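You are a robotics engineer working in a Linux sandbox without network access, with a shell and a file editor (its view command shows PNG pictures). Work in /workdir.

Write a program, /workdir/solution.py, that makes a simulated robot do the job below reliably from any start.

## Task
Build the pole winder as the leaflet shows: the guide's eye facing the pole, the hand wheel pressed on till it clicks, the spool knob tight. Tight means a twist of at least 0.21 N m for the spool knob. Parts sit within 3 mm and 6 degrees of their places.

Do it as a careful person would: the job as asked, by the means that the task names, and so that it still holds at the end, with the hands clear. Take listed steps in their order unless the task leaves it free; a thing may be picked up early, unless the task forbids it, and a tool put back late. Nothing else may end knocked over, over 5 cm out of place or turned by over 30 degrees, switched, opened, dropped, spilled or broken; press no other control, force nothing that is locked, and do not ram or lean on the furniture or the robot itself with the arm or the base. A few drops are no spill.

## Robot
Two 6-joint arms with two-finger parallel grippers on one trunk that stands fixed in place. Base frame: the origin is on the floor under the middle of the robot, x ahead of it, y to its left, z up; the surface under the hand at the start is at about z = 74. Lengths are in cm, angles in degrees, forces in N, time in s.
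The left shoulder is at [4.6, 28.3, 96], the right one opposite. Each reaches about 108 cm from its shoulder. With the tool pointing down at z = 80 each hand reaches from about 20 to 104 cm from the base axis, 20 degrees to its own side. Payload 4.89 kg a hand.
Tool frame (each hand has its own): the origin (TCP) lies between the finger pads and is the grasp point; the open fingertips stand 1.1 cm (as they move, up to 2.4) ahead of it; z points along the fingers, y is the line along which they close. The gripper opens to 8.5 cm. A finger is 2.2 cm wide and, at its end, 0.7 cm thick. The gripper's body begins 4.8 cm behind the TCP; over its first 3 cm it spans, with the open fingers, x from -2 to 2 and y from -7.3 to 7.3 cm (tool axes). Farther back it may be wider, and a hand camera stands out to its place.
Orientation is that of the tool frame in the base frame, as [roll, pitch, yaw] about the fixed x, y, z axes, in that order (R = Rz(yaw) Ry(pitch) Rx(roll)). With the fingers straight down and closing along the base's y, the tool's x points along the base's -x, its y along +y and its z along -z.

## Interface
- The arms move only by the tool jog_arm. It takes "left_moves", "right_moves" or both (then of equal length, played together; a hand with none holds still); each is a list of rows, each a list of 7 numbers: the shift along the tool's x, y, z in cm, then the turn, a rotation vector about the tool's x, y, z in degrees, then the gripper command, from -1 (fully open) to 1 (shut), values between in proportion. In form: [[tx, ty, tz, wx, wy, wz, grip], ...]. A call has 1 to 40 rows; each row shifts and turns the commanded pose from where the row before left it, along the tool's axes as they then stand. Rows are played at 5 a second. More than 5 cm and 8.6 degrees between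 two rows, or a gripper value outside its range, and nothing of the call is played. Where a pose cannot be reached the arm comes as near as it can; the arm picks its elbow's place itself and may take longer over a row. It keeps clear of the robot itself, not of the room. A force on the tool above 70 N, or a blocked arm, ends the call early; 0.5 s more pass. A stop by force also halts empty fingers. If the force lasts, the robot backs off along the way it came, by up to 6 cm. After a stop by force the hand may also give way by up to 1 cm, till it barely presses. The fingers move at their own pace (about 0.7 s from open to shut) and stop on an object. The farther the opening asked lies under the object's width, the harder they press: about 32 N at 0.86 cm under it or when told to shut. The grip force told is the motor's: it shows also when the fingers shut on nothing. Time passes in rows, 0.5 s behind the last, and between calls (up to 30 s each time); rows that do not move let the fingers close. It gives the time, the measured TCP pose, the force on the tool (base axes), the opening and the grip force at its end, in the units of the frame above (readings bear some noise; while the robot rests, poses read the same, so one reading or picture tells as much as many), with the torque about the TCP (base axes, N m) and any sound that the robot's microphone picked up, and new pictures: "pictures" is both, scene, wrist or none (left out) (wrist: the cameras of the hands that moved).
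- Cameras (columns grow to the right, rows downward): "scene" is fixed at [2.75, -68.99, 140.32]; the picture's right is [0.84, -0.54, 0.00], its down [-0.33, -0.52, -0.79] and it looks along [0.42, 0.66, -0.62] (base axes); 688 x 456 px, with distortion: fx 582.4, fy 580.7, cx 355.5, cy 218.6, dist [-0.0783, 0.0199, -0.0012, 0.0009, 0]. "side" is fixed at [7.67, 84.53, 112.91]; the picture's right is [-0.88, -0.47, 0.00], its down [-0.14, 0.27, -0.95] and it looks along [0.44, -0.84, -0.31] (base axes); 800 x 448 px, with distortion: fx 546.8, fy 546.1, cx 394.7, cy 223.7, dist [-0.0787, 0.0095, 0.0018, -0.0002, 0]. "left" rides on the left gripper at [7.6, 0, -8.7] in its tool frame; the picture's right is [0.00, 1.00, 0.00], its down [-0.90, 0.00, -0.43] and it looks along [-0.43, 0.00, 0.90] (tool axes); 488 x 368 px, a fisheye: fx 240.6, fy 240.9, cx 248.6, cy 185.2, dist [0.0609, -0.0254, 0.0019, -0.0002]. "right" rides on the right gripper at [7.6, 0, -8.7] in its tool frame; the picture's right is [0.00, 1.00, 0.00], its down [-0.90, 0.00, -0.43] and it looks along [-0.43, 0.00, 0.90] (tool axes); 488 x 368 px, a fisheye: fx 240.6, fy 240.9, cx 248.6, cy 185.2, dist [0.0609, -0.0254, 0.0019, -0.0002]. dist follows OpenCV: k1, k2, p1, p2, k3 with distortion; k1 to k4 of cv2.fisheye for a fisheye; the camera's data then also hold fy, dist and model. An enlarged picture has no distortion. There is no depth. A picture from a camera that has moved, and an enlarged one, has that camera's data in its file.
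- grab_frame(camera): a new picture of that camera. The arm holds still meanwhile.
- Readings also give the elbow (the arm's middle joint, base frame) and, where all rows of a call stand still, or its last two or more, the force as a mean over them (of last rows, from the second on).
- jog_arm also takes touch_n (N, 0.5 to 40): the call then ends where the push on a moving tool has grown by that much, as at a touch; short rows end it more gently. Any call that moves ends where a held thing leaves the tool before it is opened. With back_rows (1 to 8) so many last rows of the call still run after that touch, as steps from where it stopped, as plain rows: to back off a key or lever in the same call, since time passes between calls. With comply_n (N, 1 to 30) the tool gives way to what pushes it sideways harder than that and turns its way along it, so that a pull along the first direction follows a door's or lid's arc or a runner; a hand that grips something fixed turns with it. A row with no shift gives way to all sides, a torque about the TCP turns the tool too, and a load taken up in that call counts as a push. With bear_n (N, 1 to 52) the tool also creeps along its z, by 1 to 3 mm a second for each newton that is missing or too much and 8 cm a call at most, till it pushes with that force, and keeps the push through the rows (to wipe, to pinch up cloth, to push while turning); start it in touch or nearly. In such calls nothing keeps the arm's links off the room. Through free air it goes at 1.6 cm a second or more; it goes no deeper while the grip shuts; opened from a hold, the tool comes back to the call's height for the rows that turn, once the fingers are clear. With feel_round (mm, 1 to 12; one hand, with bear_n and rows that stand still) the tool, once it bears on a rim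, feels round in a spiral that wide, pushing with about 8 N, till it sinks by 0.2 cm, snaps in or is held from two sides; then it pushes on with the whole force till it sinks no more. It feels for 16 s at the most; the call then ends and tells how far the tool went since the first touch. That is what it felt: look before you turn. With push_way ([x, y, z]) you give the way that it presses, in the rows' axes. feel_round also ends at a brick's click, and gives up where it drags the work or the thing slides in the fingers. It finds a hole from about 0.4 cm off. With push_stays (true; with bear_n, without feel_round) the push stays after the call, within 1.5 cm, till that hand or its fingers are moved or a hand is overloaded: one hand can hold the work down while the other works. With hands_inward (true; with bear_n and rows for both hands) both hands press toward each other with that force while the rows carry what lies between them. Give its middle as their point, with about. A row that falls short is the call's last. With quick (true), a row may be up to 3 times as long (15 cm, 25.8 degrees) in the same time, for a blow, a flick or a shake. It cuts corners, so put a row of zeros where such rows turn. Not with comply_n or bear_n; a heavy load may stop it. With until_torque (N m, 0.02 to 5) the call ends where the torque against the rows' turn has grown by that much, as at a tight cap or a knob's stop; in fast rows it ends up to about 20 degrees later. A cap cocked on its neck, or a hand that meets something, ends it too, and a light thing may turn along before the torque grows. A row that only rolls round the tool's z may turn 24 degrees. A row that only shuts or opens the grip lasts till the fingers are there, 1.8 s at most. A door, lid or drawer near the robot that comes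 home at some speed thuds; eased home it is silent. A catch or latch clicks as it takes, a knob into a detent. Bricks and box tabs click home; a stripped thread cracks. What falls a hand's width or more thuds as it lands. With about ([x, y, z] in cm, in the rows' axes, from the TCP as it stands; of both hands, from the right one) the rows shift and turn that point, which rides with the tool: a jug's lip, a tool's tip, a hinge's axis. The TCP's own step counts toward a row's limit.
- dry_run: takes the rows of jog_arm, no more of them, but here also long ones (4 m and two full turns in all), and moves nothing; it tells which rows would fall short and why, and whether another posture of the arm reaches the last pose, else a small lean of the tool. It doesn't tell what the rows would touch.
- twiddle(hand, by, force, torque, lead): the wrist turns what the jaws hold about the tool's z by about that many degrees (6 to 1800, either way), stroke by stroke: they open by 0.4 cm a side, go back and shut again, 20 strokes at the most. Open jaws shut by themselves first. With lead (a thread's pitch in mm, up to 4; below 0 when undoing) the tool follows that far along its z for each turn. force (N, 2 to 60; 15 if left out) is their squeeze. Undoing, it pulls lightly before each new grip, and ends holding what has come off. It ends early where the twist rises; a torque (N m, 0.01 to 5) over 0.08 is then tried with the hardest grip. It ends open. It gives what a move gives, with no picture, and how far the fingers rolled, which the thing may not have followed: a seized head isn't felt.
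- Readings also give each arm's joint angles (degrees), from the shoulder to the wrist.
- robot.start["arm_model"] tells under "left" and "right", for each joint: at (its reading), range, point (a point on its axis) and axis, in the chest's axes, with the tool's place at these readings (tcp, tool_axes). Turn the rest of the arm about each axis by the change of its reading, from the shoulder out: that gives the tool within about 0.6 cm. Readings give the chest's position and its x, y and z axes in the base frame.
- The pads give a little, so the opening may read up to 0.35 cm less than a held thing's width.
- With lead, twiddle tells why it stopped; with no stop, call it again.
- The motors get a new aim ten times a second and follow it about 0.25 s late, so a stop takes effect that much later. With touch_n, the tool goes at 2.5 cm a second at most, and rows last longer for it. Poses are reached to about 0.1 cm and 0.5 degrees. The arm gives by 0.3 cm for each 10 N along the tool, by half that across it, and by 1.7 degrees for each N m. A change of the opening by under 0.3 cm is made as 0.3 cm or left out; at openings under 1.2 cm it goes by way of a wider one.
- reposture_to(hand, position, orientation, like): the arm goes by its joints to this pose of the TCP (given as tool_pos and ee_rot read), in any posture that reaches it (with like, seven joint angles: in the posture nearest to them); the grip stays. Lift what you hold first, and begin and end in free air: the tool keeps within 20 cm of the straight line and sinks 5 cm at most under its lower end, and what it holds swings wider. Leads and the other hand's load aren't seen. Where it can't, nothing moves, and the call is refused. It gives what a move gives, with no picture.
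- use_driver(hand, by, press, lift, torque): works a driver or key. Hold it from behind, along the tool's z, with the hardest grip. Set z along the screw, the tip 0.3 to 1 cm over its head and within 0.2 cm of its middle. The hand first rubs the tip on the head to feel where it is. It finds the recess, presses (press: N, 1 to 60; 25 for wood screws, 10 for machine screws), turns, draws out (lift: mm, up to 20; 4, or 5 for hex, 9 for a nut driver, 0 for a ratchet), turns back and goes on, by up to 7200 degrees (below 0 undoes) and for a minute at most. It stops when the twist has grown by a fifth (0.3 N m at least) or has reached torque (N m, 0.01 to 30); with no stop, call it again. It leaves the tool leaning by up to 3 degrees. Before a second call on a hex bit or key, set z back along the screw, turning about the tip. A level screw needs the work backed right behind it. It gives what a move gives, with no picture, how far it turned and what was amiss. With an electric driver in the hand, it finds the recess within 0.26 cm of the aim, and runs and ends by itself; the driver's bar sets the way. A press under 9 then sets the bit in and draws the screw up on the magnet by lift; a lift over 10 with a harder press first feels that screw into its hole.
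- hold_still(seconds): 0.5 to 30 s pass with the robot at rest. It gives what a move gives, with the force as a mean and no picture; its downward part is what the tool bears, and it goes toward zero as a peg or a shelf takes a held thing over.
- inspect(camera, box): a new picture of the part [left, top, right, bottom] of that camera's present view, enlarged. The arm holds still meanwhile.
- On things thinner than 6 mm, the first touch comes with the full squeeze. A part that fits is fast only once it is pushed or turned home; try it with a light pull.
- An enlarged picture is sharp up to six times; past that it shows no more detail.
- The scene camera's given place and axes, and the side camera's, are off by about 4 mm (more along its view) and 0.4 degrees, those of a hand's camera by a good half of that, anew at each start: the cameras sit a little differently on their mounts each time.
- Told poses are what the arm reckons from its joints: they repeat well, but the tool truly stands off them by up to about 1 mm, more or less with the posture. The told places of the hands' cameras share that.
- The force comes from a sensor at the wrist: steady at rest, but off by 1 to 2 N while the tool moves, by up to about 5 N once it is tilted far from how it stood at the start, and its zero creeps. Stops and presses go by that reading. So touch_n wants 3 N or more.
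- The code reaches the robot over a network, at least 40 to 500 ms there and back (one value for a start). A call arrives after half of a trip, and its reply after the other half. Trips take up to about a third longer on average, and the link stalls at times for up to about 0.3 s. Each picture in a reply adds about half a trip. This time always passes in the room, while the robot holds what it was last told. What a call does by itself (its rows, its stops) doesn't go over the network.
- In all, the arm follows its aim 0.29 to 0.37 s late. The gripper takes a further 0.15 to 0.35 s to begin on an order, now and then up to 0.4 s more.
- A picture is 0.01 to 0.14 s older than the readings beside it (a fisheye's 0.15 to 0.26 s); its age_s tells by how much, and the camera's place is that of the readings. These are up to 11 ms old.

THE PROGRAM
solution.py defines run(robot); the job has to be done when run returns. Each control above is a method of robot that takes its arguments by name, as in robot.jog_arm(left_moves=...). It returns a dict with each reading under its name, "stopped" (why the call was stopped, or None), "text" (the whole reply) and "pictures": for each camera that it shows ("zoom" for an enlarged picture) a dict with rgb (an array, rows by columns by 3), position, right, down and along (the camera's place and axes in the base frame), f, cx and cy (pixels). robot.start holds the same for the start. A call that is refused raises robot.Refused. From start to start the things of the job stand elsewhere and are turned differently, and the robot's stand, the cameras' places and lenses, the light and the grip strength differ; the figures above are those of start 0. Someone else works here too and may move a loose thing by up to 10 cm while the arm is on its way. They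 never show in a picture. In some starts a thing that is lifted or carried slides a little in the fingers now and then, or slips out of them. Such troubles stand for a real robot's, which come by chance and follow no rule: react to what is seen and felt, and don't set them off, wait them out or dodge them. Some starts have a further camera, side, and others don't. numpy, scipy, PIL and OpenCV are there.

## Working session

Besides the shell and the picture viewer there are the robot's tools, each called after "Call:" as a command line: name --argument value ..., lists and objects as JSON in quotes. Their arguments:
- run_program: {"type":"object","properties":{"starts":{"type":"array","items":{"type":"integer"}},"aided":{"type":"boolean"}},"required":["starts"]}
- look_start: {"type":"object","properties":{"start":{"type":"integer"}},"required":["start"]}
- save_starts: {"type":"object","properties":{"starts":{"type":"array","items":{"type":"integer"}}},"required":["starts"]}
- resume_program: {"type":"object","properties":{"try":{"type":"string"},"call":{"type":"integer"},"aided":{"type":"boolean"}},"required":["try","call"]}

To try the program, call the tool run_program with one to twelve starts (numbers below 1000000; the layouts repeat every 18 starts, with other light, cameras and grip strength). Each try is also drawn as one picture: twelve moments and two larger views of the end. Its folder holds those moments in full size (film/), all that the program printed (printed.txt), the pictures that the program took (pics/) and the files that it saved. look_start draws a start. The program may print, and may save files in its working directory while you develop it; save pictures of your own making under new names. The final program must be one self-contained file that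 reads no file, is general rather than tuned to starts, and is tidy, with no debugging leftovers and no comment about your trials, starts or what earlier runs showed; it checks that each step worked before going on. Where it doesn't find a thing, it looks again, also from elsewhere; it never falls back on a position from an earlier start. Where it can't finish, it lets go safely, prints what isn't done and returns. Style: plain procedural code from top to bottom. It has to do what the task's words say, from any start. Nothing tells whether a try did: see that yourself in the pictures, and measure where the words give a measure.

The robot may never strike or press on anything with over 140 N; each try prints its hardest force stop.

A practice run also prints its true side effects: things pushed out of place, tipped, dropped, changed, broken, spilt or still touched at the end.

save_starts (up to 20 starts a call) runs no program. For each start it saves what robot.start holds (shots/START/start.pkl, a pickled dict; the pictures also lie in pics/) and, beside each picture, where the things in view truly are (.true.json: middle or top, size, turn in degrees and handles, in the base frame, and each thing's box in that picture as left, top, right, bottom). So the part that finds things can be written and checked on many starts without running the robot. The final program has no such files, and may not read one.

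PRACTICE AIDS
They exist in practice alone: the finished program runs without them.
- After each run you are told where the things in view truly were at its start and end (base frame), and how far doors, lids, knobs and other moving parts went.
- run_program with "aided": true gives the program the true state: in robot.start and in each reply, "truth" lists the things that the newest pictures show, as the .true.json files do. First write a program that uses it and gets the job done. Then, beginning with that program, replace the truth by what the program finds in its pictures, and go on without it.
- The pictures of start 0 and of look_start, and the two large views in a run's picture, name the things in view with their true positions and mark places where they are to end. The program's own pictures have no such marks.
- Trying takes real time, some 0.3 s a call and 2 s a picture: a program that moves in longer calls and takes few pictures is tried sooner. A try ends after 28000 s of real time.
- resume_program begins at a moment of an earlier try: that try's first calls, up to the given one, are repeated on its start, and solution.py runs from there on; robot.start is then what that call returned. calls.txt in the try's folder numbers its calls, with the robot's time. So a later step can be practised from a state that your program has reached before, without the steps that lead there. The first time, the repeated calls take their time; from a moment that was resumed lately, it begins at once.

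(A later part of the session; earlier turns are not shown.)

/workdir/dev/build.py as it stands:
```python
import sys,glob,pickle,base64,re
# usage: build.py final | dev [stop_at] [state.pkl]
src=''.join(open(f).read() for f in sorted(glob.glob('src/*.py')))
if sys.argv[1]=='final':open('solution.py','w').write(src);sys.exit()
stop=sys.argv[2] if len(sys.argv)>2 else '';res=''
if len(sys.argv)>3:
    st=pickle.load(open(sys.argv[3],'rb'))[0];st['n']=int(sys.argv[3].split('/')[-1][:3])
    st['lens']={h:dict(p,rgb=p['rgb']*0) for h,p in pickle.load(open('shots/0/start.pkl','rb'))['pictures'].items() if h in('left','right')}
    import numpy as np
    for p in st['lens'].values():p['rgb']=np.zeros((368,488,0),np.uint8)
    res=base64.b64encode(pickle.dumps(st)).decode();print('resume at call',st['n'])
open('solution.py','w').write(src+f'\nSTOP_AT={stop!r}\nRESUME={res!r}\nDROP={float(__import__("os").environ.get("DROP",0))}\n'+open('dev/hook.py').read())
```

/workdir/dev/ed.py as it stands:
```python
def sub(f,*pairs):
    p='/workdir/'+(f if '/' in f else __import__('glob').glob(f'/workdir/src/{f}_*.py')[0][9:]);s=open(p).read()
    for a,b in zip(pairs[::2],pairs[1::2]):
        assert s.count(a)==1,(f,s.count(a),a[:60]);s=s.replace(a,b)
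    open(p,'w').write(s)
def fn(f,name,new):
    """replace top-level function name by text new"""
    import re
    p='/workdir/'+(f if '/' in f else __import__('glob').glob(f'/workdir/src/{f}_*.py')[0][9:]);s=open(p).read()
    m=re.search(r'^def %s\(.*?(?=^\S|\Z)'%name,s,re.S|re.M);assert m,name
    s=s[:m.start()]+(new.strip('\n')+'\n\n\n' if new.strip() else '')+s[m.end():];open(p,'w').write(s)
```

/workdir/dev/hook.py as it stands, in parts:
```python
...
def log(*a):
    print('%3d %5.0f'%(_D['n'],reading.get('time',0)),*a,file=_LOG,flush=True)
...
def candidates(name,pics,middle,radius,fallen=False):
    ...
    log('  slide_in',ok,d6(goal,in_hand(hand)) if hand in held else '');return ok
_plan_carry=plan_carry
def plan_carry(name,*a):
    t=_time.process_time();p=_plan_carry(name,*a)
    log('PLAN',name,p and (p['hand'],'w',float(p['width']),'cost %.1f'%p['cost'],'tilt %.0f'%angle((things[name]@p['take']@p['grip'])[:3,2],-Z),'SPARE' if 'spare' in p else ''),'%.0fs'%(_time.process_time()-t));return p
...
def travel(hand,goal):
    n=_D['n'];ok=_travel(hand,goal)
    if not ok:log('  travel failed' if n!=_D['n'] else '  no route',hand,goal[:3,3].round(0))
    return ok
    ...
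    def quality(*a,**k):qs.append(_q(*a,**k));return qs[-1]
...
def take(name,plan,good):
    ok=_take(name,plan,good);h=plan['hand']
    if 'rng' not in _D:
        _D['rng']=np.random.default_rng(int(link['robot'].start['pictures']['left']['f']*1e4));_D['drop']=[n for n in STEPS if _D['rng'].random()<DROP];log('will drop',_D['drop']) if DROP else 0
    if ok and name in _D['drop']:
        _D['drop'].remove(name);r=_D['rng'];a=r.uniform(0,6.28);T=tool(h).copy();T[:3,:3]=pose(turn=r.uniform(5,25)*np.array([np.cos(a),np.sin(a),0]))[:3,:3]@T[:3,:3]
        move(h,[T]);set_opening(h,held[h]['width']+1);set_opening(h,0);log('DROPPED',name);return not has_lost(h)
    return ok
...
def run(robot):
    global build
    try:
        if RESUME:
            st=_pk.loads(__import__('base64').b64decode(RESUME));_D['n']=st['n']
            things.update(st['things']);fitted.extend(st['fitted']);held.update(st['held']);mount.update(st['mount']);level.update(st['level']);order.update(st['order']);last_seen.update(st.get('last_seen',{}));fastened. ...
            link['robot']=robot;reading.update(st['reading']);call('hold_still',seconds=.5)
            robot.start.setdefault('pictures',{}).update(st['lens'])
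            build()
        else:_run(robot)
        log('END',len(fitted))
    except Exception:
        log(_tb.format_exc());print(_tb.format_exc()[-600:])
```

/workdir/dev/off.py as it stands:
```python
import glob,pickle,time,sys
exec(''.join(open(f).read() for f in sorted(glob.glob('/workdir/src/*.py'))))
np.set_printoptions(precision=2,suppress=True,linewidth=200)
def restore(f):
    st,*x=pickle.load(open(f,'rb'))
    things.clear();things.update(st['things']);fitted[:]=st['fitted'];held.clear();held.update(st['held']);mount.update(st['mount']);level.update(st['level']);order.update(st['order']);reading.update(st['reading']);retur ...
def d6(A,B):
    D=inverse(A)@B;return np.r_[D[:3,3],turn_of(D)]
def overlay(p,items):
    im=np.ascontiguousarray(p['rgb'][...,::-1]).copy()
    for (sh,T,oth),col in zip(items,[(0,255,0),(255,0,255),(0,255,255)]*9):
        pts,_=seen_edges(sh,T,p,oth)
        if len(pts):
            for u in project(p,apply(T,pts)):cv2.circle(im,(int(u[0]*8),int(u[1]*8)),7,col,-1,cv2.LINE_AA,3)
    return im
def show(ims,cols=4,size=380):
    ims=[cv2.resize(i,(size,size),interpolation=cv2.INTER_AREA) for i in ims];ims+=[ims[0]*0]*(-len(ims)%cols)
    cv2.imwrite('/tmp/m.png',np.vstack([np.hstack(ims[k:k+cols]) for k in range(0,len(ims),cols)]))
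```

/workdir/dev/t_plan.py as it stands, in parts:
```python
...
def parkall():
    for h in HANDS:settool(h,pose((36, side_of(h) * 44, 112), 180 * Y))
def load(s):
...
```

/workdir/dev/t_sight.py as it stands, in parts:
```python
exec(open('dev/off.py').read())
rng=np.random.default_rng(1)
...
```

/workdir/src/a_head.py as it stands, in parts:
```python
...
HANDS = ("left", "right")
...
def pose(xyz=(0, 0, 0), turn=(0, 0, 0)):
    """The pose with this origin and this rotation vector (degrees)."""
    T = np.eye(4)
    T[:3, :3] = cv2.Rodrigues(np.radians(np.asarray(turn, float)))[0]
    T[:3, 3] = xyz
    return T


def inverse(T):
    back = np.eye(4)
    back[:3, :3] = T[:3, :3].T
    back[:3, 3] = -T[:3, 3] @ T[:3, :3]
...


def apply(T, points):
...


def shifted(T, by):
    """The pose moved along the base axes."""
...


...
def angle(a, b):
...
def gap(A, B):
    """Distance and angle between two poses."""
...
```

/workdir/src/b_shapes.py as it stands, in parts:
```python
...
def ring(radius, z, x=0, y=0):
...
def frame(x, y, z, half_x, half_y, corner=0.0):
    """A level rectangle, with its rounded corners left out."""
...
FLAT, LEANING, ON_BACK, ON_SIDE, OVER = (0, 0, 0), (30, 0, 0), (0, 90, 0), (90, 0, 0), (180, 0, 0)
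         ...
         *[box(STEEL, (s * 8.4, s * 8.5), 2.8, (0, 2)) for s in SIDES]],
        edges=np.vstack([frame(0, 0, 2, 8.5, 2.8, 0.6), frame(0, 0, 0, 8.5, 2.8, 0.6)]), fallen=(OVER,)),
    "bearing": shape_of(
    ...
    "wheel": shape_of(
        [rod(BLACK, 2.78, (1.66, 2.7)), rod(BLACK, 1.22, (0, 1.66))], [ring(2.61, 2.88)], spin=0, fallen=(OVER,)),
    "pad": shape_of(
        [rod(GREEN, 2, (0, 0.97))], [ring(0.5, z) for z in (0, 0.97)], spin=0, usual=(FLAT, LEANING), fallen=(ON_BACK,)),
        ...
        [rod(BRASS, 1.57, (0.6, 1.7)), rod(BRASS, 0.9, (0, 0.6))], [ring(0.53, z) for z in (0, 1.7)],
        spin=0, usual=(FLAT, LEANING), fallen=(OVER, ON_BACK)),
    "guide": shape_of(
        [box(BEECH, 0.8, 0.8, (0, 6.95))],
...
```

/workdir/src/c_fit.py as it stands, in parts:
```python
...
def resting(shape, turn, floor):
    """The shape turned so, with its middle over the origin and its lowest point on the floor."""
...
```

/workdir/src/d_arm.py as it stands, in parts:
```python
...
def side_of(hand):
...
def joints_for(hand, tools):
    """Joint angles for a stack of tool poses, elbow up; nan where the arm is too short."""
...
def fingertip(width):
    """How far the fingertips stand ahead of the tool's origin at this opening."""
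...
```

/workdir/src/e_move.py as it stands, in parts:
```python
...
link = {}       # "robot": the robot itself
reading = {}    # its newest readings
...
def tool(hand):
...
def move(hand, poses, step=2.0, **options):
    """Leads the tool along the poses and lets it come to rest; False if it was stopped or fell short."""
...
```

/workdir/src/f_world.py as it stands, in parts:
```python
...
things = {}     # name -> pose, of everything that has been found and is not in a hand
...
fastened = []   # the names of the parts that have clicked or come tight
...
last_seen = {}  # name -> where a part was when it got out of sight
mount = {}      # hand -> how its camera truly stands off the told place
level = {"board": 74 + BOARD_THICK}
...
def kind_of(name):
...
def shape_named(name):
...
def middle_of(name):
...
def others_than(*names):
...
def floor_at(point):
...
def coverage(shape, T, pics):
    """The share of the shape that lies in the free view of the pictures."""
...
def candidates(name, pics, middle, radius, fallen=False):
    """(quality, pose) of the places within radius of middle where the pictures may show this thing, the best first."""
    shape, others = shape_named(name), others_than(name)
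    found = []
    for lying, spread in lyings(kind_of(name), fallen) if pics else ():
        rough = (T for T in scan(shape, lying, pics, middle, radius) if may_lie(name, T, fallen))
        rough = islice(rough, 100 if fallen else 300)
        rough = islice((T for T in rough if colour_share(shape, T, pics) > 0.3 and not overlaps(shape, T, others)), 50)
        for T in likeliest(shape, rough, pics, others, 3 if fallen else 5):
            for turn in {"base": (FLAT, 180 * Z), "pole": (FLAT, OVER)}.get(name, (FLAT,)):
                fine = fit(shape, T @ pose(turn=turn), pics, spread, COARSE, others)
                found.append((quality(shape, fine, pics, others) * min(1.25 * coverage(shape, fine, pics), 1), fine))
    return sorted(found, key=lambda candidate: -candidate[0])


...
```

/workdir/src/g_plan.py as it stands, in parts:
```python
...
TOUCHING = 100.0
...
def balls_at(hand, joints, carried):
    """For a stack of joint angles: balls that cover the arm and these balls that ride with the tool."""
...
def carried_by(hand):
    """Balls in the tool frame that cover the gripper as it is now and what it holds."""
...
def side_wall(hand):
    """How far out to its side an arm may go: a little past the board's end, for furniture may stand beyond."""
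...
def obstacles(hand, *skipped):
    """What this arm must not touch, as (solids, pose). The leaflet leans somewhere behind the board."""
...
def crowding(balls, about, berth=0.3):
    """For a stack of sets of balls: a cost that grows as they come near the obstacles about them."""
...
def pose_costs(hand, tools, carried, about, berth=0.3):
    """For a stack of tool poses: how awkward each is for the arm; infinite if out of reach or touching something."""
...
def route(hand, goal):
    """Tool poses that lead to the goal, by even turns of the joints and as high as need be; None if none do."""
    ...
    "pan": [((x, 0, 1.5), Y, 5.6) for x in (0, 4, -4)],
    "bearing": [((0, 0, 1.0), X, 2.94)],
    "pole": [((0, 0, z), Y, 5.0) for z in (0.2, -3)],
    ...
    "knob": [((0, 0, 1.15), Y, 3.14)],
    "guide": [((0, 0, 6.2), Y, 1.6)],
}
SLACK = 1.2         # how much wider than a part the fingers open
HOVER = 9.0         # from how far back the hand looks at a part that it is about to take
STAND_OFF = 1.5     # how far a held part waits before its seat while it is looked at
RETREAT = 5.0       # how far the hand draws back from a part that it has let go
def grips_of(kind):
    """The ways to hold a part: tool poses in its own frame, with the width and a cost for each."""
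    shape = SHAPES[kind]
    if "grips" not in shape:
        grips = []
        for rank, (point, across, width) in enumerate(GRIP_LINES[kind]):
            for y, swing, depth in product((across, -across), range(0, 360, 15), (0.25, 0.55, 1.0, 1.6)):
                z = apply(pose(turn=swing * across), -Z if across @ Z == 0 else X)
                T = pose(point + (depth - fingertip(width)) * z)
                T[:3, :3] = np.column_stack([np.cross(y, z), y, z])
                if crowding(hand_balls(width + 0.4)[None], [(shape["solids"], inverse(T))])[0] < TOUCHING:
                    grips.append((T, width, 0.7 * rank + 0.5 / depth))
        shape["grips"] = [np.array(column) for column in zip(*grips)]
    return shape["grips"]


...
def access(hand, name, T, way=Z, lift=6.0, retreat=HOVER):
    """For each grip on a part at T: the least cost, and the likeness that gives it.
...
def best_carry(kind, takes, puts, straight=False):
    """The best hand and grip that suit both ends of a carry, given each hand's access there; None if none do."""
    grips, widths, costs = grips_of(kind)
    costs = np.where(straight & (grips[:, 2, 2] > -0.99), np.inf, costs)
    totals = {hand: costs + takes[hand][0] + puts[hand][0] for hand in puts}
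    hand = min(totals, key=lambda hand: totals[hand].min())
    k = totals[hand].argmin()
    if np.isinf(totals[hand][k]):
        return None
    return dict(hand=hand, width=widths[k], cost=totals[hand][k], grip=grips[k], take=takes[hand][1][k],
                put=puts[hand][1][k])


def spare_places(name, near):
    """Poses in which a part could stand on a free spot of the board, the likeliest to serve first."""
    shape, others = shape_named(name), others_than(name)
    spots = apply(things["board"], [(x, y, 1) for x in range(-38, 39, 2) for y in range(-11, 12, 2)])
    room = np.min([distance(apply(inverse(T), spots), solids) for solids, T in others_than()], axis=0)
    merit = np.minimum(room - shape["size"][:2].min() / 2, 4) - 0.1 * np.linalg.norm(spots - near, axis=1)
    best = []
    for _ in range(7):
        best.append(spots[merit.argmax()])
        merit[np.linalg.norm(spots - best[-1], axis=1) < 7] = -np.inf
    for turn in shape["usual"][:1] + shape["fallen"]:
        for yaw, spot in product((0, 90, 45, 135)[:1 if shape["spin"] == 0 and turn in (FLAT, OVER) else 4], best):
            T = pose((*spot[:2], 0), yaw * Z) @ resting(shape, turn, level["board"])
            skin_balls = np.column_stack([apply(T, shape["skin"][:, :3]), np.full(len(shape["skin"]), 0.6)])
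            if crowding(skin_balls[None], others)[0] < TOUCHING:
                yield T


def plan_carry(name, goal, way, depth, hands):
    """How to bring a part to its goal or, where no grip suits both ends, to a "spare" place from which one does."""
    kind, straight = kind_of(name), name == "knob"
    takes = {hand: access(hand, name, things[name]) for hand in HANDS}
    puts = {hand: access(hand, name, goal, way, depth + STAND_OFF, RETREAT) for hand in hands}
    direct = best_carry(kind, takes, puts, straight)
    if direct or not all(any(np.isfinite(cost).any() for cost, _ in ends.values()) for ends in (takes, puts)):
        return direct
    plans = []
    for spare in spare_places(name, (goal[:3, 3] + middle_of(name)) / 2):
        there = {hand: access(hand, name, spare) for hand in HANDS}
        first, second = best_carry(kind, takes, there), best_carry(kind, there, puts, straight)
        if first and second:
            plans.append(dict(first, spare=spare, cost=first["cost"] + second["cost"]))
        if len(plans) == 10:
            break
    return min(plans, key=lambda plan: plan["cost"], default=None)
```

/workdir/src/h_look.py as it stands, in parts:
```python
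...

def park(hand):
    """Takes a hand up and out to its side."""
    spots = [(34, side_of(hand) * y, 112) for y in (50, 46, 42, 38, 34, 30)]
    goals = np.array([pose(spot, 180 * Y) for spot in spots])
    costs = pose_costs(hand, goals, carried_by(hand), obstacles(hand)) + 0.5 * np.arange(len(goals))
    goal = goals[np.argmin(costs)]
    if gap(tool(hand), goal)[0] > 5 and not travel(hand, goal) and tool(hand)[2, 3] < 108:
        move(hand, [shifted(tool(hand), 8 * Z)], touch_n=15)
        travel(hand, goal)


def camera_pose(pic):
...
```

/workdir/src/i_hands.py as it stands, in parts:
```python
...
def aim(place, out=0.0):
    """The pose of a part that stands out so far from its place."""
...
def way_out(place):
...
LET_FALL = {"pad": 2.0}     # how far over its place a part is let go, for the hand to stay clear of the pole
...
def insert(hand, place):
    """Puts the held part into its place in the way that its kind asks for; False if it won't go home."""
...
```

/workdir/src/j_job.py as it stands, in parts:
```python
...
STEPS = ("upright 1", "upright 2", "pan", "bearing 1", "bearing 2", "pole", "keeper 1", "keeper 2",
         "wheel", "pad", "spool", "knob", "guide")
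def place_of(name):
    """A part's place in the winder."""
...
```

```bash
cd /workdir && cat > /tmp/e.py <<'E'
import sys;sys.path.insert(0,'dev')
from ed import *
sub('b','''frame(0, 0, 0, 8.5, 2.8, 0.6)]), fallen=(OVER,)),''','''frame(0, 0, 0, 8.5, 2.8, 0.6)])),''',
'''[ring(2.61, 2.88)], spin=0, fallen=(OVER,)),''','''[ring(2.61, 2.88)],
        spin=0, fallen=(ON_BACK, OVER, (45, 0, 0), (160, 0, 0))),''',
'''fallen=(OVER, ON_BACK)),
    "guide"''','''fallen=(ON_BACK, OVER, (150, 0, 0))),
    "guide"''')
sub('f','''                found.append((quality(shape, fine, pics, others) * min(1.25 * coverage(shape, fine, pics), 1), fine))''',
'''                match = quality(shape, fine, pics, others) * min(1.25 * coverage(shape, fine, pics), 1)
                is_unlikely = name != "pole" and name not in last_seen and fine[2, 2] < 0.5
                found.append((match - 0.1 * is_unlikely, fine))''')
sub('g','''            for y, swing, depth in product((across, -across), range(0, 360, 15), (0.25, 0.55, 1.0, 1.6)):
                z = apply(pose(turn=swing * across), -Z if across @ Z == 0 else X)
                T = pose(point + (depth - fingertip(width)) * z)
''','''            for y, swing, (depth, aside) in product((across, -across), range(0, 360, 15), ON_PAD):
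                z = apply(pose(turn=swing * across), -Z)
                T = pose(point + (depth - fingertip(width)) * z + aside * np.cross(y, z))
''','''0.7 * rank + 0.5 / depth))''','''0.7 * rank + 0.5 / depth + 2 * abs(aside)))''',
'''SLACK = 1.2 ''','''# Where on a finger's pad that line may end: how far from the fingertip, and how far beside the pad's middle.
ON_PAD = [(1.6, 0), (1.0, 0), (0.55, 0), (0.25, 0), (0.25, -0.85), (0.25, 0.85)]
SLACK = 1.2 ''',
'''    for turn in shape["usual"][:1] + shape["fallen"]:
        for yaw, spot in product((0, 90, 45, 135)[:1 if shape["spin"] == 0 and turn in (FLAT, OVER) else 4], best):''',
'''    for turn in [turn for turn in shape["usual"] + shape["fallen"] if turn in (FLAT, ON_BACK, ON_SIDE)]:
        for yaw, spot in product((0,) if shape["spin"] == 0 and turn == FLAT else (0, 90, 180, 270, 45, 135), best):''',
'''    costs = np.where(straight & (grips[:, 2, 2] > -0.99), np.inf, costs)''','''    costs = np.where(straight & ((grips[:, 2, 2] > -0.99) | (np.abs(grips[:, 0, 3]) > 0.1)), np.inf, costs)''')
fn('g','plan_carry','''def plan_carry(name, goal, way, depth, hands):
    """How to bring a part to its goal or, where no grip suits both ends, to a "spare" place from which one does.
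    A part that lies upside down may first be turned half way. None if there is no way."""
    kind, straight = kind_of(name), name == "knob"
    takes = {hand: access(hand, name, things[name]) for hand in HANDS}
    puts = {hand: access(hand, name, goal, way, depth + STAND_OFF, RETREAT) for hand in hands}
    direct = best_carry(kind, takes, puts, straight)
    if direct or not all(any(np.isfinite(cost).any() for cost, _ in ends.values()) for ends in (takes, puts)):
        return direct
    plans = []
    for spare in spare_places(name, (goal[:3, 3] + middle_of(name)) / 2):
        there = {hand: access(hand, name, spare) for hand in HANDS}
        first, second = best_carry(kind, takes, there), best_carry(kind, there, puts, straight)
        if first and (second or spare[2, 2] > things[name][2, 2] + 0.5):
            plans.append(dict(first, spare=spare, cost=first["cost"] + (second["cost"] if second else 20)))
        if len(plans) == 10:
            break
    return min(plans, key=lambda plan: plan["cost"], default=None)
''')
sub('dev/hook.py',"np.random.default_rng(int(link['robot'].start['pictures']['left']['f']*1e4))","np.random.default_rng(int(abs(mount['left'][0,3])*1e7))")
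sub('dev/off.py',"reading.update(st['reading']);","reading.update(st['reading']);last_seen.clear();last_seen.update(st.get('last_seen',{}));fastened[:]=st.get('fastened',[]);")
E
python /tmp/e.py; cat > /tmp/t.py <<'E'
exec(open('dev/off.py').read())
def settool(h,T,w=8.5):
    reading[h+'_tool_pos']=T[:3,3];reading[h+'_ee_rot']=Rotation.from_matrix(T[:3,:3]).as_euler('xyz',degrees=True);reading[h+'_width']=w
for s in sys.argv[1:]:
    f=sorted(glob.glob(f'runs/021_start{s}/dbg/*candknob.pkl'))[1]
    pics,mid,rad,fallen=restore(f);c=candidates('knob',pics,mid,rad,True)
    print(s,*['%.2f@%.0f'%(q,angle(T[:3,2],Z)) for q,T in c[:2]],'| other way',*['%.2f@%.0f'%(q,angle(T[:3,2],Z)) for q,T in c if T[2,2]*c[0][1][2,2]<0][:2])
    things['knob']=c[0][1];name='knob'
    if s=='83':print('route',route('left',pose((34,38,112),180*Y)) is not None,tool('left')[:3,3],joints_for('left',tool('left')[None]))
    for h in HANDS:settool(h,pose((34, side_of(h) * 44, 112), 180 * Y))
    pl=place_of(name);G=aim(pl);way=way_out(pl);t=time.time();out=''
    for k in range(4):
        p=plan_carry(name,G,way,pl['depth'],HANDS)
        if not p:out+=' NONE';break
        E=p.get('spare',G);tl=lambda T:angle(T[:3,2],-Z)
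        out+=' %s %.1f %.0f,%.0f x%.1f ->%.0f %s;'%(p['hand'][0],p['cost'],tl(things[name]@p['take']@p['grip']),tl(E@p['put']@p['grip']),inverse(p['grip'])[0,3],angle(E[:3,2],Z),E[:2,3].round(0));things[name]=E
        if 'spare' not in p:break
    print(out,'%.0fs'%(time.time()-t),flush=True)
E
export OMP_NUM_THREADS=1; (python /tmp/t.py 72 78 81 >/tmp/a.txt & python /tmp/t.py 82 83 84 > /tmp/b.txt; wait); cat /tmp/a.txt /tmp/b.txt
```

```text
72 0.81@154 0.81@154 | other way 0.76@28 0.76@26
 l 25.4 34,30 x-0.1 ->90 [39. 22.]; l 7.6 45,45 x-0.8 ->0 [47. 37.]; l 1.9 0,0 x0.0 ->0 [43.  7.]; 47s
78 0.88@179 0.76@5 | other way 0.76@5 0.55@26
 l 27.6 59,30 x0.1 ->90 [56. 24.]; l 6.7 45,45 x-0.8 ->0 [56.  1.]; l 1.9 0,0 x0.0 ->0 [38. 16.]; 44s
81 0.78@179 0.64@9 | other way 0.64@9 0.60@3
 l 27.7 60,30 x0.1 ->90 [56. 14.]; l 6.6 45,45 x-0.8 ->0 [46. 33.]; l 1.9 0,0 x0.0 ->0 [38.  7.]; 47s
82 0.91@179 0.83@0 | other way 0.83@0 0.83@3
 l 27.2 44,45 x-0.0 ->90 [49. 32.]; NONE 49s
83 0.84@152 0.80@28 | other way 0.80@28 0.59@10
route False [30.88 64.85 96.74] [[ -86.55  -23.41  135.26   98.88   65.31 -119.25]]
 l 25.7 36,30 x-0.1 ->90 [42. 40.]; l 7.3 45,45 x0.8 ->0 [46. 55.]; l 1.9 0,0 x0.0 ->0 [44. 23.]; 36s
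84 0.86@178 0.80@2 | other way 0.80@2 0.79@3
 l 28.0 61,30 x0.1 ->90 [64. 17.]; l 6.7 45,45 x0.8 ->0 [64.  2.]; l 1.9 0,0 x0.0 ->0 [45. 15.]; 45s
```

```bash
cd /workdir && cat > /tmp/t.py <<'E'
exec(open('dev/off.py').read())
f=sorted(glob.glob(f'runs/021_start83/dbg/*candknob.pkl'))[1];restore(f)
hand='left';goal=pose((34,38,112),180*Y)
ends=joints_for(hand,np.array([tool(hand),goal]));print(ends)
J=np.linspace(*ends,16);B=balls_at(hand,J,carried_by(hand))
for k,o in enumerate(obstacles(hand)):
    c=crowding(B,[o],2.5)
    if c.max()>50:print(k,o[0][0],c.round(0))
print(side_wall(hand),B[...,1].max(1))
for y in (50,46,42,38,34,30):print(y,pose_costs(hand,pose((34,y,112),180*Y)[None],carried_by(hand),obstacles(hand)))
E
python /tmp/t.py
```

```text
[[ -86.55  -23.41  135.26   98.88   65.31 -119.25]
 [ -20.03  -34.27  116.83   82.55   90.    -20.03]]
2 [-4.5  0.  85.  15.5 12.  85.   0.   5. ] [  0.   0.   0.   0.   1. 101. 101. 101. 102. 102. 101. 101. 101. 101.   1.   0.]
(array([[-181.,    0.,    0.,  119.,  300.,  300.,    0.,    9.]]), array([[-0.01,  1.  , -0.  , 50.33],
       [-1.  , -0.01, -0.  , 17.13],
       [-0.  ,  0.  ,  1.  , 74.92],
       [ 0.  ,  0.  ,  0.  ,  1.  ]])) [70.93 69.64 68.22 66.6  64.78 62.79 60.66 58.7  56.7  55.   53.76 52.46 51.12 49.77 48.43 47.12]
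50 [inf]
46 [inf]
42 [inf]
38 [0.12]
34 [0.]
30 [0.]
```

```bash
cd /workdir && cat > /tmp/e.py <<'E'
import sys;sys.path.insert(0,'dev')
from ed import *
fn('h','park','''def park(hand):
    """Takes a hand up and out to its side."""
    spots = [(44, 48), (44, 43), (34, 38), (52, 38), (34, 34), (34, 30)]
    goals = np.array([pose((x, side_of(hand) * y, 112), 180 * Y) for x, y in spots])
    costs = pose_costs(hand, goals, carried_by(hand), obstacles(hand)) + 0.5 * np.arange(len(goals))
    goals = goals[np.argsort(costs)[:np.isfinite(costs).sum()]]
    for _ in range(2):
        if any(gap(tool(hand), goal)[0] < 3 or travel(hand, goal) for goal in goals):
            return
        move(hand, [shifted(tool(hand), np.clip(112 - tool(hand)[2, 3], 0, 8) * Z)], touch_n=15)
''')
sub('g','''        if first and (second or spare[2, 2] > things[name][2, 2] + 0.5):
            plans.append(dict(first, spare=spare, cost=first["cost"] + (second["cost"] if second else 20)))
''','''        if first and not second and things[name][2, 2] + 0.5 < spare[2, 2] < 0.5:
            upright = pose((*spare[:2, 3], level["board"]))
            second = best_carry(kind, there, {hand: access(hand, name, upright) for hand in HANDS})
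        if first and second:
            plans.append(dict(first, spare=spare, cost=first["cost"] + second["cost"]))
''')
E
python /tmp/e.py; cat > dev/t_fallen.py <<'E'
exec(open('dev/t_plan.py').read().split("if __name__")[0])
rng=np.random.default_rng(int(sys.argv[1]))
for s in map(int,sys.argv[1:]):
    load(s);out=f'{s}:'
    for name in STEPS:
        pl=place_of(name);G=aim(pl,LET_FALL.get(name,0));depth=pl['depth'];way=way_out(pl);parkall();sh=shape_named(name)
        hands=HANDS if name!='wheel' else ['left' if np.cross(G[:3,3],way)[2]>0 else 'right']
        was=middle_of(name)
        for turn in ([] if name[-1]=='2' else [t for t in sh['fallen'] if t in(OVER,ON_BACK,ON_SIDE)]):
            while 1:
                T=pose((*(was[:2]+rng.uniform(-6,6,2)),0),rng.uniform(0,360)*Z);T=T@resting(sh,turn,floor_at(T[:3,3]))
                if crowding(np.column_stack([apply(T,sh['skin'][:,:3]),np.full(len(sh['skin']),.3)])[None],others_than(name))[0]<TOUCHING:break
            things[name]=T;out+=' %s/%s:'%(name[:3],{OVER:'over',ON_BACK:'back',ON_SIDE:'side'}[turn])
            for k in range(4):
                p=plan_carry(name,G,way,depth,hands)
                if not p:out+='NONE@%s'%T[:2,3].round(0);break
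                things[name]=p.get('spare',G);out+='%s%.0f'%(p['hand'][0].upper(),p['cost'])
                if 'spare' not in p:break
        things[name]=aim(pl)
    print(out,flush=True)
E
export OMP_NUM_THREADS=1; (timeout 570 python dev/t_fallen.py 0 2 10 >/tmp/a.txt & timeout 570 python dev/t_fallen.py 1 9 14 > /tmp/b.txt; wait); cat /tmp/a.txt /tmp/b.txt
```

```text
0: upr/back:R10L0 upr/side:R5 bea/back:NONE@[ 45. -19.] bea/side:R9L5 bea/over:R10L5 kee/back:R7R6 kee/side:R9L2 whe/back:R0 whe/over:R9 pad/back:L6 spo/back:L5 kno/back:NONE@[59. 38.] kno/over:L13L7L2 gui/back:L7R0 gui/side:NONE@[45. 16.]
2: upr/back:R7R6 upr/side:R5 bea/back:NONE@[ 47. -15.] bea/side:R4 bea/over:R10R4 kee/back:R7 kee/side:R10R2 whe/back:R1L1 whe/over:L12 pad/back:L4 spo/back:L4 kno/back:NONE@[46. 39.] kno/over:L13L7R2 gui/back:L7L0 gui/side:NONE@[46. 24.]
10: upr/back:NONE@[ 64. -18.] upr/side:R5 bea/back:NONE@[ 60. -26.] bea/side:R6L5 bea/over:R10L5 kee/back:R7R6 kee/side:R9L2 whe/back:R1 whe/over:R10 pad/back:L8 spo/back:L4 kno/back:L7L2 kno/over:L13L7L2 gui/back:NONE@[58. 18.] gui/side:NONE@[48. 15.]
1: upr/back:L5 upr/side:L4 bea/back:NONE@[ 77. -20.] bea/side:R7L1 bea/over:R9L5 kee/back:R6 kee/side:R9L2 whe/back:R0 whe/over:R9 pad/back:L4 spo/back:L4 kno/back:L7L2 kno/over:NONE@[60. 45.] gui/back:L11L8 gui/side:NONE@[73. 26.]
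9: upr/back:R5 upr/side:R6L0 bea/back:NONE@[ 55. -27.] bea/side:R7 bea/over:R13L5 kee/back:R7 kee/side:NONE@[ 42. -18.] whe/back:R1 whe/over:R9 pad/back:L13 spo/back:L10 kno/back:NONE@[29. 39.] kno/over:L13L7L2 gui/back:L10R9 gui/side:NONE@[35. 19.]
14: upr/back:L9L7 upr/side:R6L0 bea/back:NONE@[55. -7.] bea/side:R7L1 bea/over:R10L5 kee/back:L7 kee/side:R9L2 whe/back:R0 whe/over:R10 pad/back:L5 spo/back:L5 kno/back:L7L2 kno/over:L13L7L2 gui/back:L8L0 gui/side:NONE@[52. 37.]
```

```bash
cd /workdir && cat > /tmp/e.py <<'E'
import sys;sys.path.insert(0,'dev')
from ed import *
sub('g','''    "bearing": [((0, 0, 1.0), X, 2.94)],''','''    "bearing": [((0, 0, 1.0), X, 2.94), ((1.3, 0, 1.09), Y, 3.38)],''',
'''    "guide": [((0, 0, 6.2), Y, 1.6)],''','''    "guide": [((0, 0, 6.2), Y, 1.6), ((0, 0, 3.8), X, 1.6)],''',
'''        if first and not second and things[name][2, 2] + 0.5 < spare[2, 2] < 0.5:''','''        if first and not second and max(things[name][2, 2], spare[2, 2]) < 0.5:
            first["cost"] += 5''',
'''    A part that lies upside down may first be turned half way. None if there is no way."""''','''    A fallen part may first be laid down in such a way that it can be set upright. None if there is no way."""''')
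E
python /tmp/e.py; export OMP_NUM_THREADS=1; (timeout 570 python dev/t_fallen.py 0 2 10 >/tmp/a.txt & timeout 570 python dev/t_fallen.py 1 9 14 > /tmp/b.txt; wait); cat /tmp/a.txt /tmp/b.txt
```

```text
0: upr/back:R10L0 upr/side:R5 bea/back:R12R7L1 bea/side:R9L5 bea/over:R10R5 kee/back:R7R6 kee/side:R9L2 whe/back:R0 whe/over:R9 pad/back:L6 spo/back:L5 kno/back:L12R7L2 kno/over:L18L7L2 gui/back:L7R0 gui/side:L8R0
1: upr/back:L5 upr/side:L4 bea/back:R7L1 bea/side:R7L1 bea/over:R9L5 kee/back:R6 kee/side:R9L2 whe/back:R0 whe/over:R9 pad/back:L4 spo/back:L4 kno/back:L7L2 kno/over:NONE@[60. 45.] gui/back:L12R9 gui/side:L11L8
9: upr/back:R5 upr/side:R6L0 bea/back:R7L1 bea/side:R7 bea/over:R13L5 kee/back:R7 kee/side:R13R10L2 whe/back:R1 whe/over:R9 pad/back:L13 spo/back:L10 kno/back:L13L7L2 kno/over:L18L7L2 gui/back:L10R9 gui/side:L8R0
```

```bash
cd /workdir && DROP=0.33 python dev/build.py dev && python -c "import solution" && rm -f log.txt; cat > dev/sm.sh <<'E'
#!/bin/bash
for d in "$@"; do echo "== $d"; grep -E "will drop|DROPPED|SEARCH|found|FAILED|Error|PLAN.*None|SLIP|ASIDE|STEADY|slide_in False|END" $d/log.txt | cut -c1-${W:-170}; done
E
chmod +x dev/sm.sh
```

```text
(no output)
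```

Call:
run_program --starts '[90,91,92,95,100,101,104,105]' --aided true

```text
start 90: the program ran to its end; ended at 529 s after 153 calls; force stops 0; side effects: none; picture: runs/022_start90/film.png
truly, at the start (base frame, cm): winder base middle [47.5, 1.0, 79.8], turned -90.0 degrees; drip pan middle [62.3, -6.7, 75.9], turned 93.0 degrees; upright middle [58.0, -21.0, 80.3], turned 170.0 degrees; bearing middle [48.8, -18.3, 76.0], turned 115.0 degrees; keeper middle [41.5, -20.0, 75.6], turned -90.0 degrees; upright middle [44.3, -28.9, 80.3], turned -99.0 degrees; bearing middle [49.3, -34.4, 76.0], turned 42.0 degrees; keeper middle [53.5, -40.1, 75.6], turned -109.0 degrees; wrapped pole middle [60.8, 27.3, 77.9], turned 0.0 degrees; felt brake pad middle [42.0, 38.1, 75.4], turned -136.0 degrees; twine spool middle [52.0, 31.2, 77.6], turned 59.0 degrees; twine guide middle [48.5, 23.5, 79.3], turned -90.0 degrees; hand wheel middle [41.5, -36.0, 76.3], turned -90.0 degrees; spool knob middle [53.4, 40.9, 75.7], turned -128.0 degrees; pole rest middle [60.5, 28.0, 75.7], turned -90.0 degrees; winder leaflet middle [80.0, -7.2, 87.3], turned -96.0 degrees
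truly, at the end (base frame, cm): winder base middle [47.5, 1.0, 79.8], turned -90.0 degrees; drip pan middle [62.2, -6.6, 75.9], turned 92.0 degrees; upright middle [67.0, -16.2, 76.7], turned -9.0 degrees; bearing middle [48.8, -18.3, 76.0], turned 115.0 degrees; keeper middle [41.5, -20.0, 75.6], turned -90.0 degrees; upright middle [44.3, -28.9, 80.3], turned -99.0 degrees; bearing middle [49.3, -34.4, 76.0], turned 42.0 degrees; keeper middle [53.5, -40.1, 75.6], turned -109.0 degrees; wrapped pole middle [60.8, 27.3, 77.9], turned 0.0 degrees; felt brake pad middle [42.0, 38.1, 75.4], turned -136.0 degrees; twine spool middle [52.0, 31.2, 77.6], turned 59.0 degrees; twine guide middle [48.5, 23.5, 79.3], turned -90.0 degrees; hand wheel middle [41.5, -36.0, 76.3], turned -90.0 degrees; spool knob middle [53.4, 40.9, 75.7], turned -128.0 degrees; pole rest middle [60.5, 28.0, 75.7], turned -90.0 degrees
Not done: upright 1, upright 2, pan, bearing 1, bearing 2, pole, keeper 1, keeper 2, wheel, pad, spool, knob, guide

start 91: the program ran to its end; ended at 297 s after 92 calls; force stops 0; side effects: none; picture: runs/022_start91/film.png
truly, at the start (base frame, cm): winder base middle [72.5, 6.0, 79.8], turned -90.0 degrees; drip pan middle [86.5, 2.5, 75.9], turned -90.0 degrees; upright middle [83.0, -14.7, 80.3], turned -88.0 degrees; bearing middle [77.0, -15.0, 76.0], turned -90.0 degrees; keeper middle [71.0, -12.7, 75.6], turned 99.0 degrees; upright middle [75.1, -22.2, 80.3], turned 56.0 degrees; bearing middle [75.7, -31.8, 76.0], turned 125.0 degrees; keeper middle [66.5, -22.5, 75.6], turned -90.0 degrees; wrapped pole middle [85.8, 32.3, 77.9], turned 0.0 degrees; felt brake pad middle [58.9, 34.8, 75.1], turned 36.0 degrees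; twine spool middle [75.7, 40.7, 77.6], turned -73.0 degrees; twine guide middle [73.5, 28.5, 79.3], turned -90.0 degrees; hand wheel middle [65.4, -35.6, 76.3], turned 92.0 degrees; spool knob middle [63.8, 41.4, 75.7], turned 97.0 degrees; winder board middle [75.0, 6.0, 74.4], turned -90.0 degrees
truly, at the end (base frame, cm): winder base middle [72.5, 6.0, 79.8], turned -90.0 degrees; drip pan middle [86.5, 2.5, 75.9], turned -90.0 degrees; upright middle [75.5, -13.8, 79.2], turned -96.0 degrees; bearing middle [71.8, -15.3, 76.0], turned -75.0 degrees; keeper middle [71.0, -12.7, 75.6], turned 100.0 degrees; upright middle [76.1, 17.5, 81.1], turned 90.0 degrees; bearing middle [75.7, -31.8, 76.0], turned 126.0 degrees; keeper middle [66.5, -22.5, 75.6], turned -90.0 degrees; wrapped pole middle [85.8, 32.3, 77.9], turned 0.0 degrees; felt brake pad middle [58.9, 34.8, 75.1], turned 36.0 degrees; twine spool middle [75.7, 40.7, 77.6], turned -73.0 degrees; twine guide middle [73.5, 28.5, 79.3], turned -90.0 degrees; hand wheel middle [65.4, -35.6, 76.3], turned 92.0 degrees; spool knob middle [63.8, 41.4, 75.7], turned 97.0 degrees
Not done: upright 2, pan, bearing 1, bearing 2, pole, keeper 1, keeper 2, wheel, pad, spool, knob, guide

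start 92: the program ran to its end; ended at 314 s after 104 calls; force stops 0; side effects: none; picture: runs/022_start92/film.png
truly, at the start (base frame, cm): winder base middle [47.0, 2.2, 79.8], turned 87.0 degrees; drip pan middle [61.7, -2.4, 75.9], turned -90.0 degrees; upright middle [58.8, -16.4, 80.3], turned -103.0 degrees; bearing middle [52.6, -16.9, 76.0], turned 84.0 degrees; keeper middle [45.5, -18.3, 75.6], turned 52.0 degrees; upright middle [51.1, -33.8, 80.3], turned -104.0 degrees; bearing middle [47.9, -25.9, 76.0], turned -7.0 degrees; keeper middle [62.3, -39.0, 75.6], turned 7.0 degrees; wrapped pole middle [61.1, 27.4, 77.9], turned 0.0 degrees; felt brake pad middle [41.3, 30.9, 75.4], turned -97.0 degrees; twine spool middle [35.9, 41.0, 77.6], turned 162.0 degrees; twine guide middle [48.8, 23.7, 79.3], turned -90.0 degrees; hand wheel middle [42.0, -37.7, 76.3], turned 8.0 degrees; spool knob middle [42.6, 40.5, 75.7], turned -115.0 degrees; pole rest middle [60.8, 28.1, 75.7], turned -90.0 degrees; winder board middle [50.2, 1.2, 74.4], turned -90.0 degrees
truly, at the end (base frame, cm): winder base middle [47.0, 2.2, 79.8], turned 87.0 degrees; drip pan middle [61.7, -2.4, 75.9], turned -90.0 degrees; upright middle [48.8, -14.9, 78.2], turned -75.0 degrees; bearing middle [47.9, -20.6, 76.0], turned 95.0 degrees; keeper middle [43.8, -18.6, 75.6], turned 31.0 degrees; upright middle [42.8, -9.1, 81.1], turned -93.0 degrees; bearing middle [47.9, -25.9, 76.0], turned -7.0 degrees; keeper middle [62.3, -39.0, 75.6], turned 7.0 degrees; wrapped pole middle [61.1, 27.4, 77.9], turned 0.0 degrees; felt brake pad middle [41.3, 30.9, 75.4], turned -97.0 degrees; twine spool middle [35.9, 41.0, 77.6], turned 162.0 degrees;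 twine guide middle [48.8, 23.7, 79.3], turned -90.0 degrees; hand wheel middle [42.0, -37.7, 76.3], turned 8.0 degrees; spool knob middle [42.6, 40.5, 75.7], turned -115.0 degrees; pole rest middle [60.8, 28.1, 75.7], turned -90.0 degrees
Not done: upright 2, pan, bearing 1, bearing 2, pole, keeper 1, keeper 2, wheel, pad, spool, knob, guide

start 95: the program ran to its end; ended at 1533 s after 512 calls; force stops 0; side effects: none; picture: runs/022_start95/film.png
truly, at the start (base frame, cm): winder base middle [37.5, 6.4, 79.8], turned -91.0 degrees; drip pan middle [50.2, -3.5, 75.9], turned -88.0 degrees; upright middle [50.2, -16.8, 80.3], turned -1.0 degrees; bearing middle [45.7, -15.7, 76.0], turned 149.0 degrees; keeper middle [34.8, -14.8, 75.6], turned 145.0 degrees; upright middle [41.6, -33.7, 80.3], turned -79.0 degrees; bearing middle [42.4, -26.4, 76.0], turned 100.0 degrees; keeper middle [50.0, -35.6, 75.6], turned -92.0 degrees; wrapped pole middle [51.1, 32.5, 77.9], turned -1.0 degrees; felt brake pad middle [23.9, 6.0, 75.1], turned 9.0 degrees; twine spool middle [42.6, 36.1, 77.6], turned -70.0 degrees; twine guide middle [38.8, 28.8, 79.3], turned -91.0 degrees; hand wheel middle [35.1, -26.5, 76.3], turned 106.0 degrees; spool knob middle [42.6, 43.2, 75.7], turned -162.0 degrees; winder leaflet middle [70.6, 14.1, 87.3], turned -81.0 degrees; winder board middle [40.0, 6.3, 74.4], turned -91.0 degrees
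truly, at the end (base frame, cm): winder base middle [37.4, 6.3, 79.8], turned -91.0 degrees; drip pan middle [41.1, 6.3, 78.5], turned -91.0 degrees; upright middle [40.9, -5.2, 81.1], turned -91.0 degrees; bearing middle [41.0, -5.2, 84.4], turned -91.0 degrees; keeper middle [41.0, -5.2, 86.2], turned 89.0 degrees; upright middle [41.2, 17.8, 81.1], turned 89.0 degrees; bearing middle [41.3, 17.8, 84.4], turned -91.0 degrees; keeper middle [41.2, 17.8, 86.2], turned 89.0 degrees; wrapped pole middle [41.1, 5.6, 84.8], turned -1.0 degrees; felt brake pad middle [32.9, 11.9, 78.0], turned -74.0 degrees; twine spool middle [33.0, 11.9, 81.2], turned -27.0 degrees; twine guide middle [32.8, 0.9, 80.1], turned -90.0 degrees; hand wheel middle [40.9, -8.7, 84.8], turned 179.0 degrees; spool knob middle [32.9, 11.9, 84.8], turned -110.0 degrees; pole rest middle [50.9, 33.2, 75.7], turned -91.0 degrees
The pole winder is built.

start 100: the program ran to its end; ended at 1634 s after 499 calls; force stops 0; side effects: none; picture: runs/022_start100/film.png
truly, at the start (base frame, cm): winder base middle [52.8, -2.8, 79.8], turned -92.0 degrees; drip pan middle [66.7, -6.7, 75.9], turned -92.0 degrees; upright middle [65.5, -20.5, 80.3], turned 73.0 degrees; bearing middle [58.9, -22.6, 76.0], turned -73.0 degrees; keeper middle [46.8, -26.1, 75.6], turned -110.0 degrees; upright middle [53.2, -43.1, 80.3], turned -167.0 degrees; bearing middle [55.7, -34.7, 76.0], turned 92.0 degrees; keeper middle [55.0, -29.5, 75.6], turned -116.0 degrees; wrapped pole middle [66.9, 23.1, 77.9], turned -2.0 degrees; felt brake pad middle [57.1, 36.4, 75.4], turned 26.0 degrees; twine spool middle [45.3, 37.9, 77.6], turned 74.0 degrees; twine guide middle [54.5, 19.7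, 79.3], turned -92.0 degrees; hand wheel middle [64.1, -30.8, 76.3], turned -110.0 degrees; spool knob middle [42.2, 26.9, 75.7], turned 16.0 degrees; pole rest middle [66.6, 23.8, 75.7], turned -92.0 degrees; winder board middle [55.3, -2.8, 74.4], turned -92.0 degrees
truly, at the end (base frame, cm): winder base middle [52.8, -2.7, 79.8], turned -92.0 degrees; drip pan middle [56.4, -2.8, 78.5], turned -92.0 degrees; upright middle [56.1, -14.3, 81.1], turned 89.0 degrees; bearing middle [56.7, 8.7, 84.4], turned 89.0 degrees; keeper middle [56.1, -14.3, 86.2], turned -92.0 degrees; upright middle [56.7, 8.7, 81.1], turned 89.0 degrees; bearing middle [56.2, -14.3, 84.4], turned 89.0 degrees; keeper middle [56.7, 8.7, 86.2], turned 88.0 degrees; wrapped pole middle [56.5, -3.5, 84.8], turned -1.0 degrees; felt brake pad middle [48.3, 2.9, 78.0], turned 36.0 degrees; twine spool middle [48.4, 3.0, 81.2], turned 116.0 degrees; twine guide middle [48.1, -8.1, 80.1], turned 88.0 degrees; hand wheel middle [56.1, -17.8, 84.8], turned 179.0 degrees; spool knob middle [48.3, 2.9, 84.8], turned 92.0 degrees
The pole winder is built.

start 101: the program ran to its end; ended at 1679 s after 495 calls; force stops 0; side effects: none; picture: runs/022_start101/film.png
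truly, at the start (base frame, cm): winder base middle [47.9, 17.1, 79.8], turned -91.0 degrees; drip pan middle [61.9, 13.5, 75.9], turned -91.0 degrees; upright middle [60.8, -3.9, 80.3], turned -4.0 degrees; bearing middle [41.3, -1.8, 76.0], turned 94.0 degrees; keeper middle [47.1, -5.4, 75.6], turned -12.0 degrees; upright middle [59.6, -21.8, 80.3], turned 81.0 degrees; bearing middle [55.4, -13.2, 76.0], turned 14.0 degrees; keeper middle [49.6, -14.1, 75.6], turned -38.0 degrees; wrapped pole middle [61.6, 43.2, 77.9], turned -1.0 degrees; felt brake pad middle [36.4, 42.5, 75.4], turned 135.0 degrees; twine spool middle [53.9, 54.6, 77.6], turned -105.0 degrees; twine guide middle [49.2, 39.6, 79.3], turned -91.0 degrees; hand wheel middle [42.6, -22.6, 76.3], turned -147.0 degrees; spool knob middle [42.4, 56.8, 75.7], turned -154.0 degrees; pole rest middle [61.3, 44.0, 75.7], turned -91.0 degrees; winder leaflet middle [83.6, 15.5, 87.3], turned -89.0 degrees
truly, at the end (base frame, cm): winder base middle [47.9, 17.1, 79.8], turned -91.0 degrees; drip pan middle [51.6, 17.1, 78.5], turned -91.0 degrees; upright middle [51.7, 28.6, 81.1], turned -91.0 degrees; bearing middle [51.5, 5.5, 84.4], turned -91.0 degrees; keeper middle [51.4, 5.5, 86.2], turned -91.0 degrees; upright middle [51.4, 5.5, 81.1], turned 89.0 degrees; bearing middle [51.7, 28.6, 84.4], turned 89.0 degrees; keeper middle [51.7, 28.6, 86.2], turned -90.0 degrees; wrapped pole middle [51.6, 16.4, 84.8], turned -1.0 degrees; felt brake pad middle [43.4, 22.7, 78.0], turned 2.0 degrees; twine spool middle [43.4, 22.6, 81.2], turned -61.0 degrees; twine guide middle [43.2, 11.6, 80.1], turned -90.0 degrees; hand wheel middle [51.5, 2.1, 84.8], turned -1.0 degrees; spool knob middle [43.4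, 22.6, 84.8], turned -108.0 degrees; pole rest middle [61.3, 44.0, 75.7], turned -91.0 degrees
The pole winder is built.

start 104: the program ran to its end; ended at 1157 s after 424 calls; force stops 0; side effects: none; picture: runs/022_start104/film.png
truly, at the start (base frame, cm): winder base middle [52.5, 11.0, 79.8], turned -90.0 degrees; drip pan middle [66.5, 7.5, 75.9], turned -90.0 degrees; upright middle [61.9, -10.8, 80.3], turned 60.0 degrees; bearing middle [53.3, -8.4, 76.0], turned 6.0 degrees; keeper middle [46.9, -12.7, 75.6], turned 56.0 degrees; upright middle [54.2, -25.1, 80.3], turned -149.0 degrees; bearing middle [60.4, -19.7, 76.0], turned -146.0 degrees; keeper middle [66.9, -23.8, 75.6], turned -27.0 degrees; wrapped pole middle [65.8, 37.3, 77.9], turned 0.0 degrees; felt brake pad middle [39.4, 18.2, 75.2], turned 120.0 degrees; twine spool middle [56.1, 42.7, 77.6], turned -94.0 degrees; twine guide middle [53.5, 33.5, 79.3], turned -90.0 degrees; hand wheel middle [47.1, -22.6, 76.3], turned 77.0 degrees; spool knob middle [53.7, 51.3, 75.7], turned -113.0 degrees; winder board middle [55.0, 11.0, 74.4], turned -90.0 degrees; winder leaflet middle [84.0, 17.2, 87.3], turned -86.0 degrees
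truly, at the end (base frame, cm): winder base middle [52.5, 11.0, 79.8], turned -90.0 degrees; drip pan middle [56.2, 11.0, 78.5], turned -90.0 degrees; upright middle [56.2, -0.5, 81.1], turned 90.0 degrees; bearing middle [56.2, -0.4, 84.4], turned -90.0 degrees; keeper middle [56.2, 22.5, 86.2], turned 90.0 degrees; upright middle [56.2, 22.5, 81.1], turned -90.0 degrees; bearing middle [56.2, 22.6, 84.4], turned -90.0 degrees; keeper middle [56.2, -0.5, 86.2], turned -90.0 degrees; wrapped pole middle [56.2, 10.4, 84.8], turned 0.0 degrees; felt brake pad middle [47.9, 16.6, 78.0], turned -89.0 degrees; twine spool middle [47.9, 16.6, 81.2], turned -50.0 degrees; twine guide middle [53.5, 33.5, 79.3], turned -90.0 degrees; hand wheel middle [56.3, -3.9, 84.8], turned -180.0 degrees; spool knob middle [53.7, 51.3, 75.7], turned -113.0 degrees; pole rest middle [65.5, 38.0, 75.7], turned -90.0 degrees
Not done: knob, guide

start 105: the program ran to its end; ended at 1492 s after 437 calls; force stops 0; side effects: none; picture: runs/022_start105/film.png
truly, at the start (base frame, cm): winder base middle [43.5, 10.6, 79.8], turned -67.0 degrees; drip pan middle [61.5, 7.5, 75.9], turned -90.0 degrees; upright middle [60.5, -12.0, 80.3], turned 0.0 degrees; bearing middle [55.6, -12.5, 76.0], turned 91.0 degrees; keeper middle [44.0, -11.6, 75.6], turned -177.0 degrees; upright middle [58.2, -29.5, 80.3], turned 128.0 degrees; bearing middle [49.5, -14.5, 76.0], turned -117.0 degrees; keeper middle [40.9, -23.4, 75.6], turned -114.0 degrees; wrapped pole middle [60.8, 37.3, 77.9], turned 0.0 degrees; felt brake pad middle [49.8, 48.0, 75.4], turned 107.0 degrees; twine spool middle [39.2, 50.0, 77.6], turned 153.0 degrees; twine guide middle [48.5, 33.5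, 79.3], turned -90.0 degrees; hand wheel middle [49.4, -29.3, 76.3], turned -106.0 degrees; spool knob middle [42.9, 41.6, 75.7], turned -36.0 degrees; pole rest middle [60.5, 38.0, 75.7], turned -90.0 degrees; winder leaflet middle [82.5, 17.1, 87.3], turned -78.0 degrees
truly, at the end (base frame, cm): winder base middle [43.5, 10.7, 79.8], turned -67.0 degrees; drip pan middle [46.8, 12.2, 78.5], turned -67.0 degrees; upright middle [42.3, 22.7, 81.1], turned -67.0 degrees; bearing middle [42.2, 22.7, 84.4], turned 113.0 degrees; keeper middle [42.2, 22.7, 86.2], turned 113.0 degrees; upright middle [51.3, 1.5, 81.1], turned 113.0 degrees; bearing middle [51.3, 1.5, 84.4], turned 113.0 degrees; keeper middle [51.3, 1.5, 86.2], turned -67.0 degrees; wrapped pole middle [47.0, 11.5, 84.8], turned 23.0 degrees; felt brake pad middle [37.1, 13.9, 78.0], turned 129.0 degrees; twine spool middle [37.1, 14.0, 81.2], turned 112.0 degrees; twine guide middle [41.5, 3.8, 80.1], turned -67.0 degrees; hand wheel middle [52.7, -1.6, 84.8], turned 23.0 degrees; spool knob middle [37.1, 14.0, 84.8], turned 15.0 degrees; pole rest middle [60.5, 38.0, 75.7], turned -90.0 degrees
The pole winder is built.
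```

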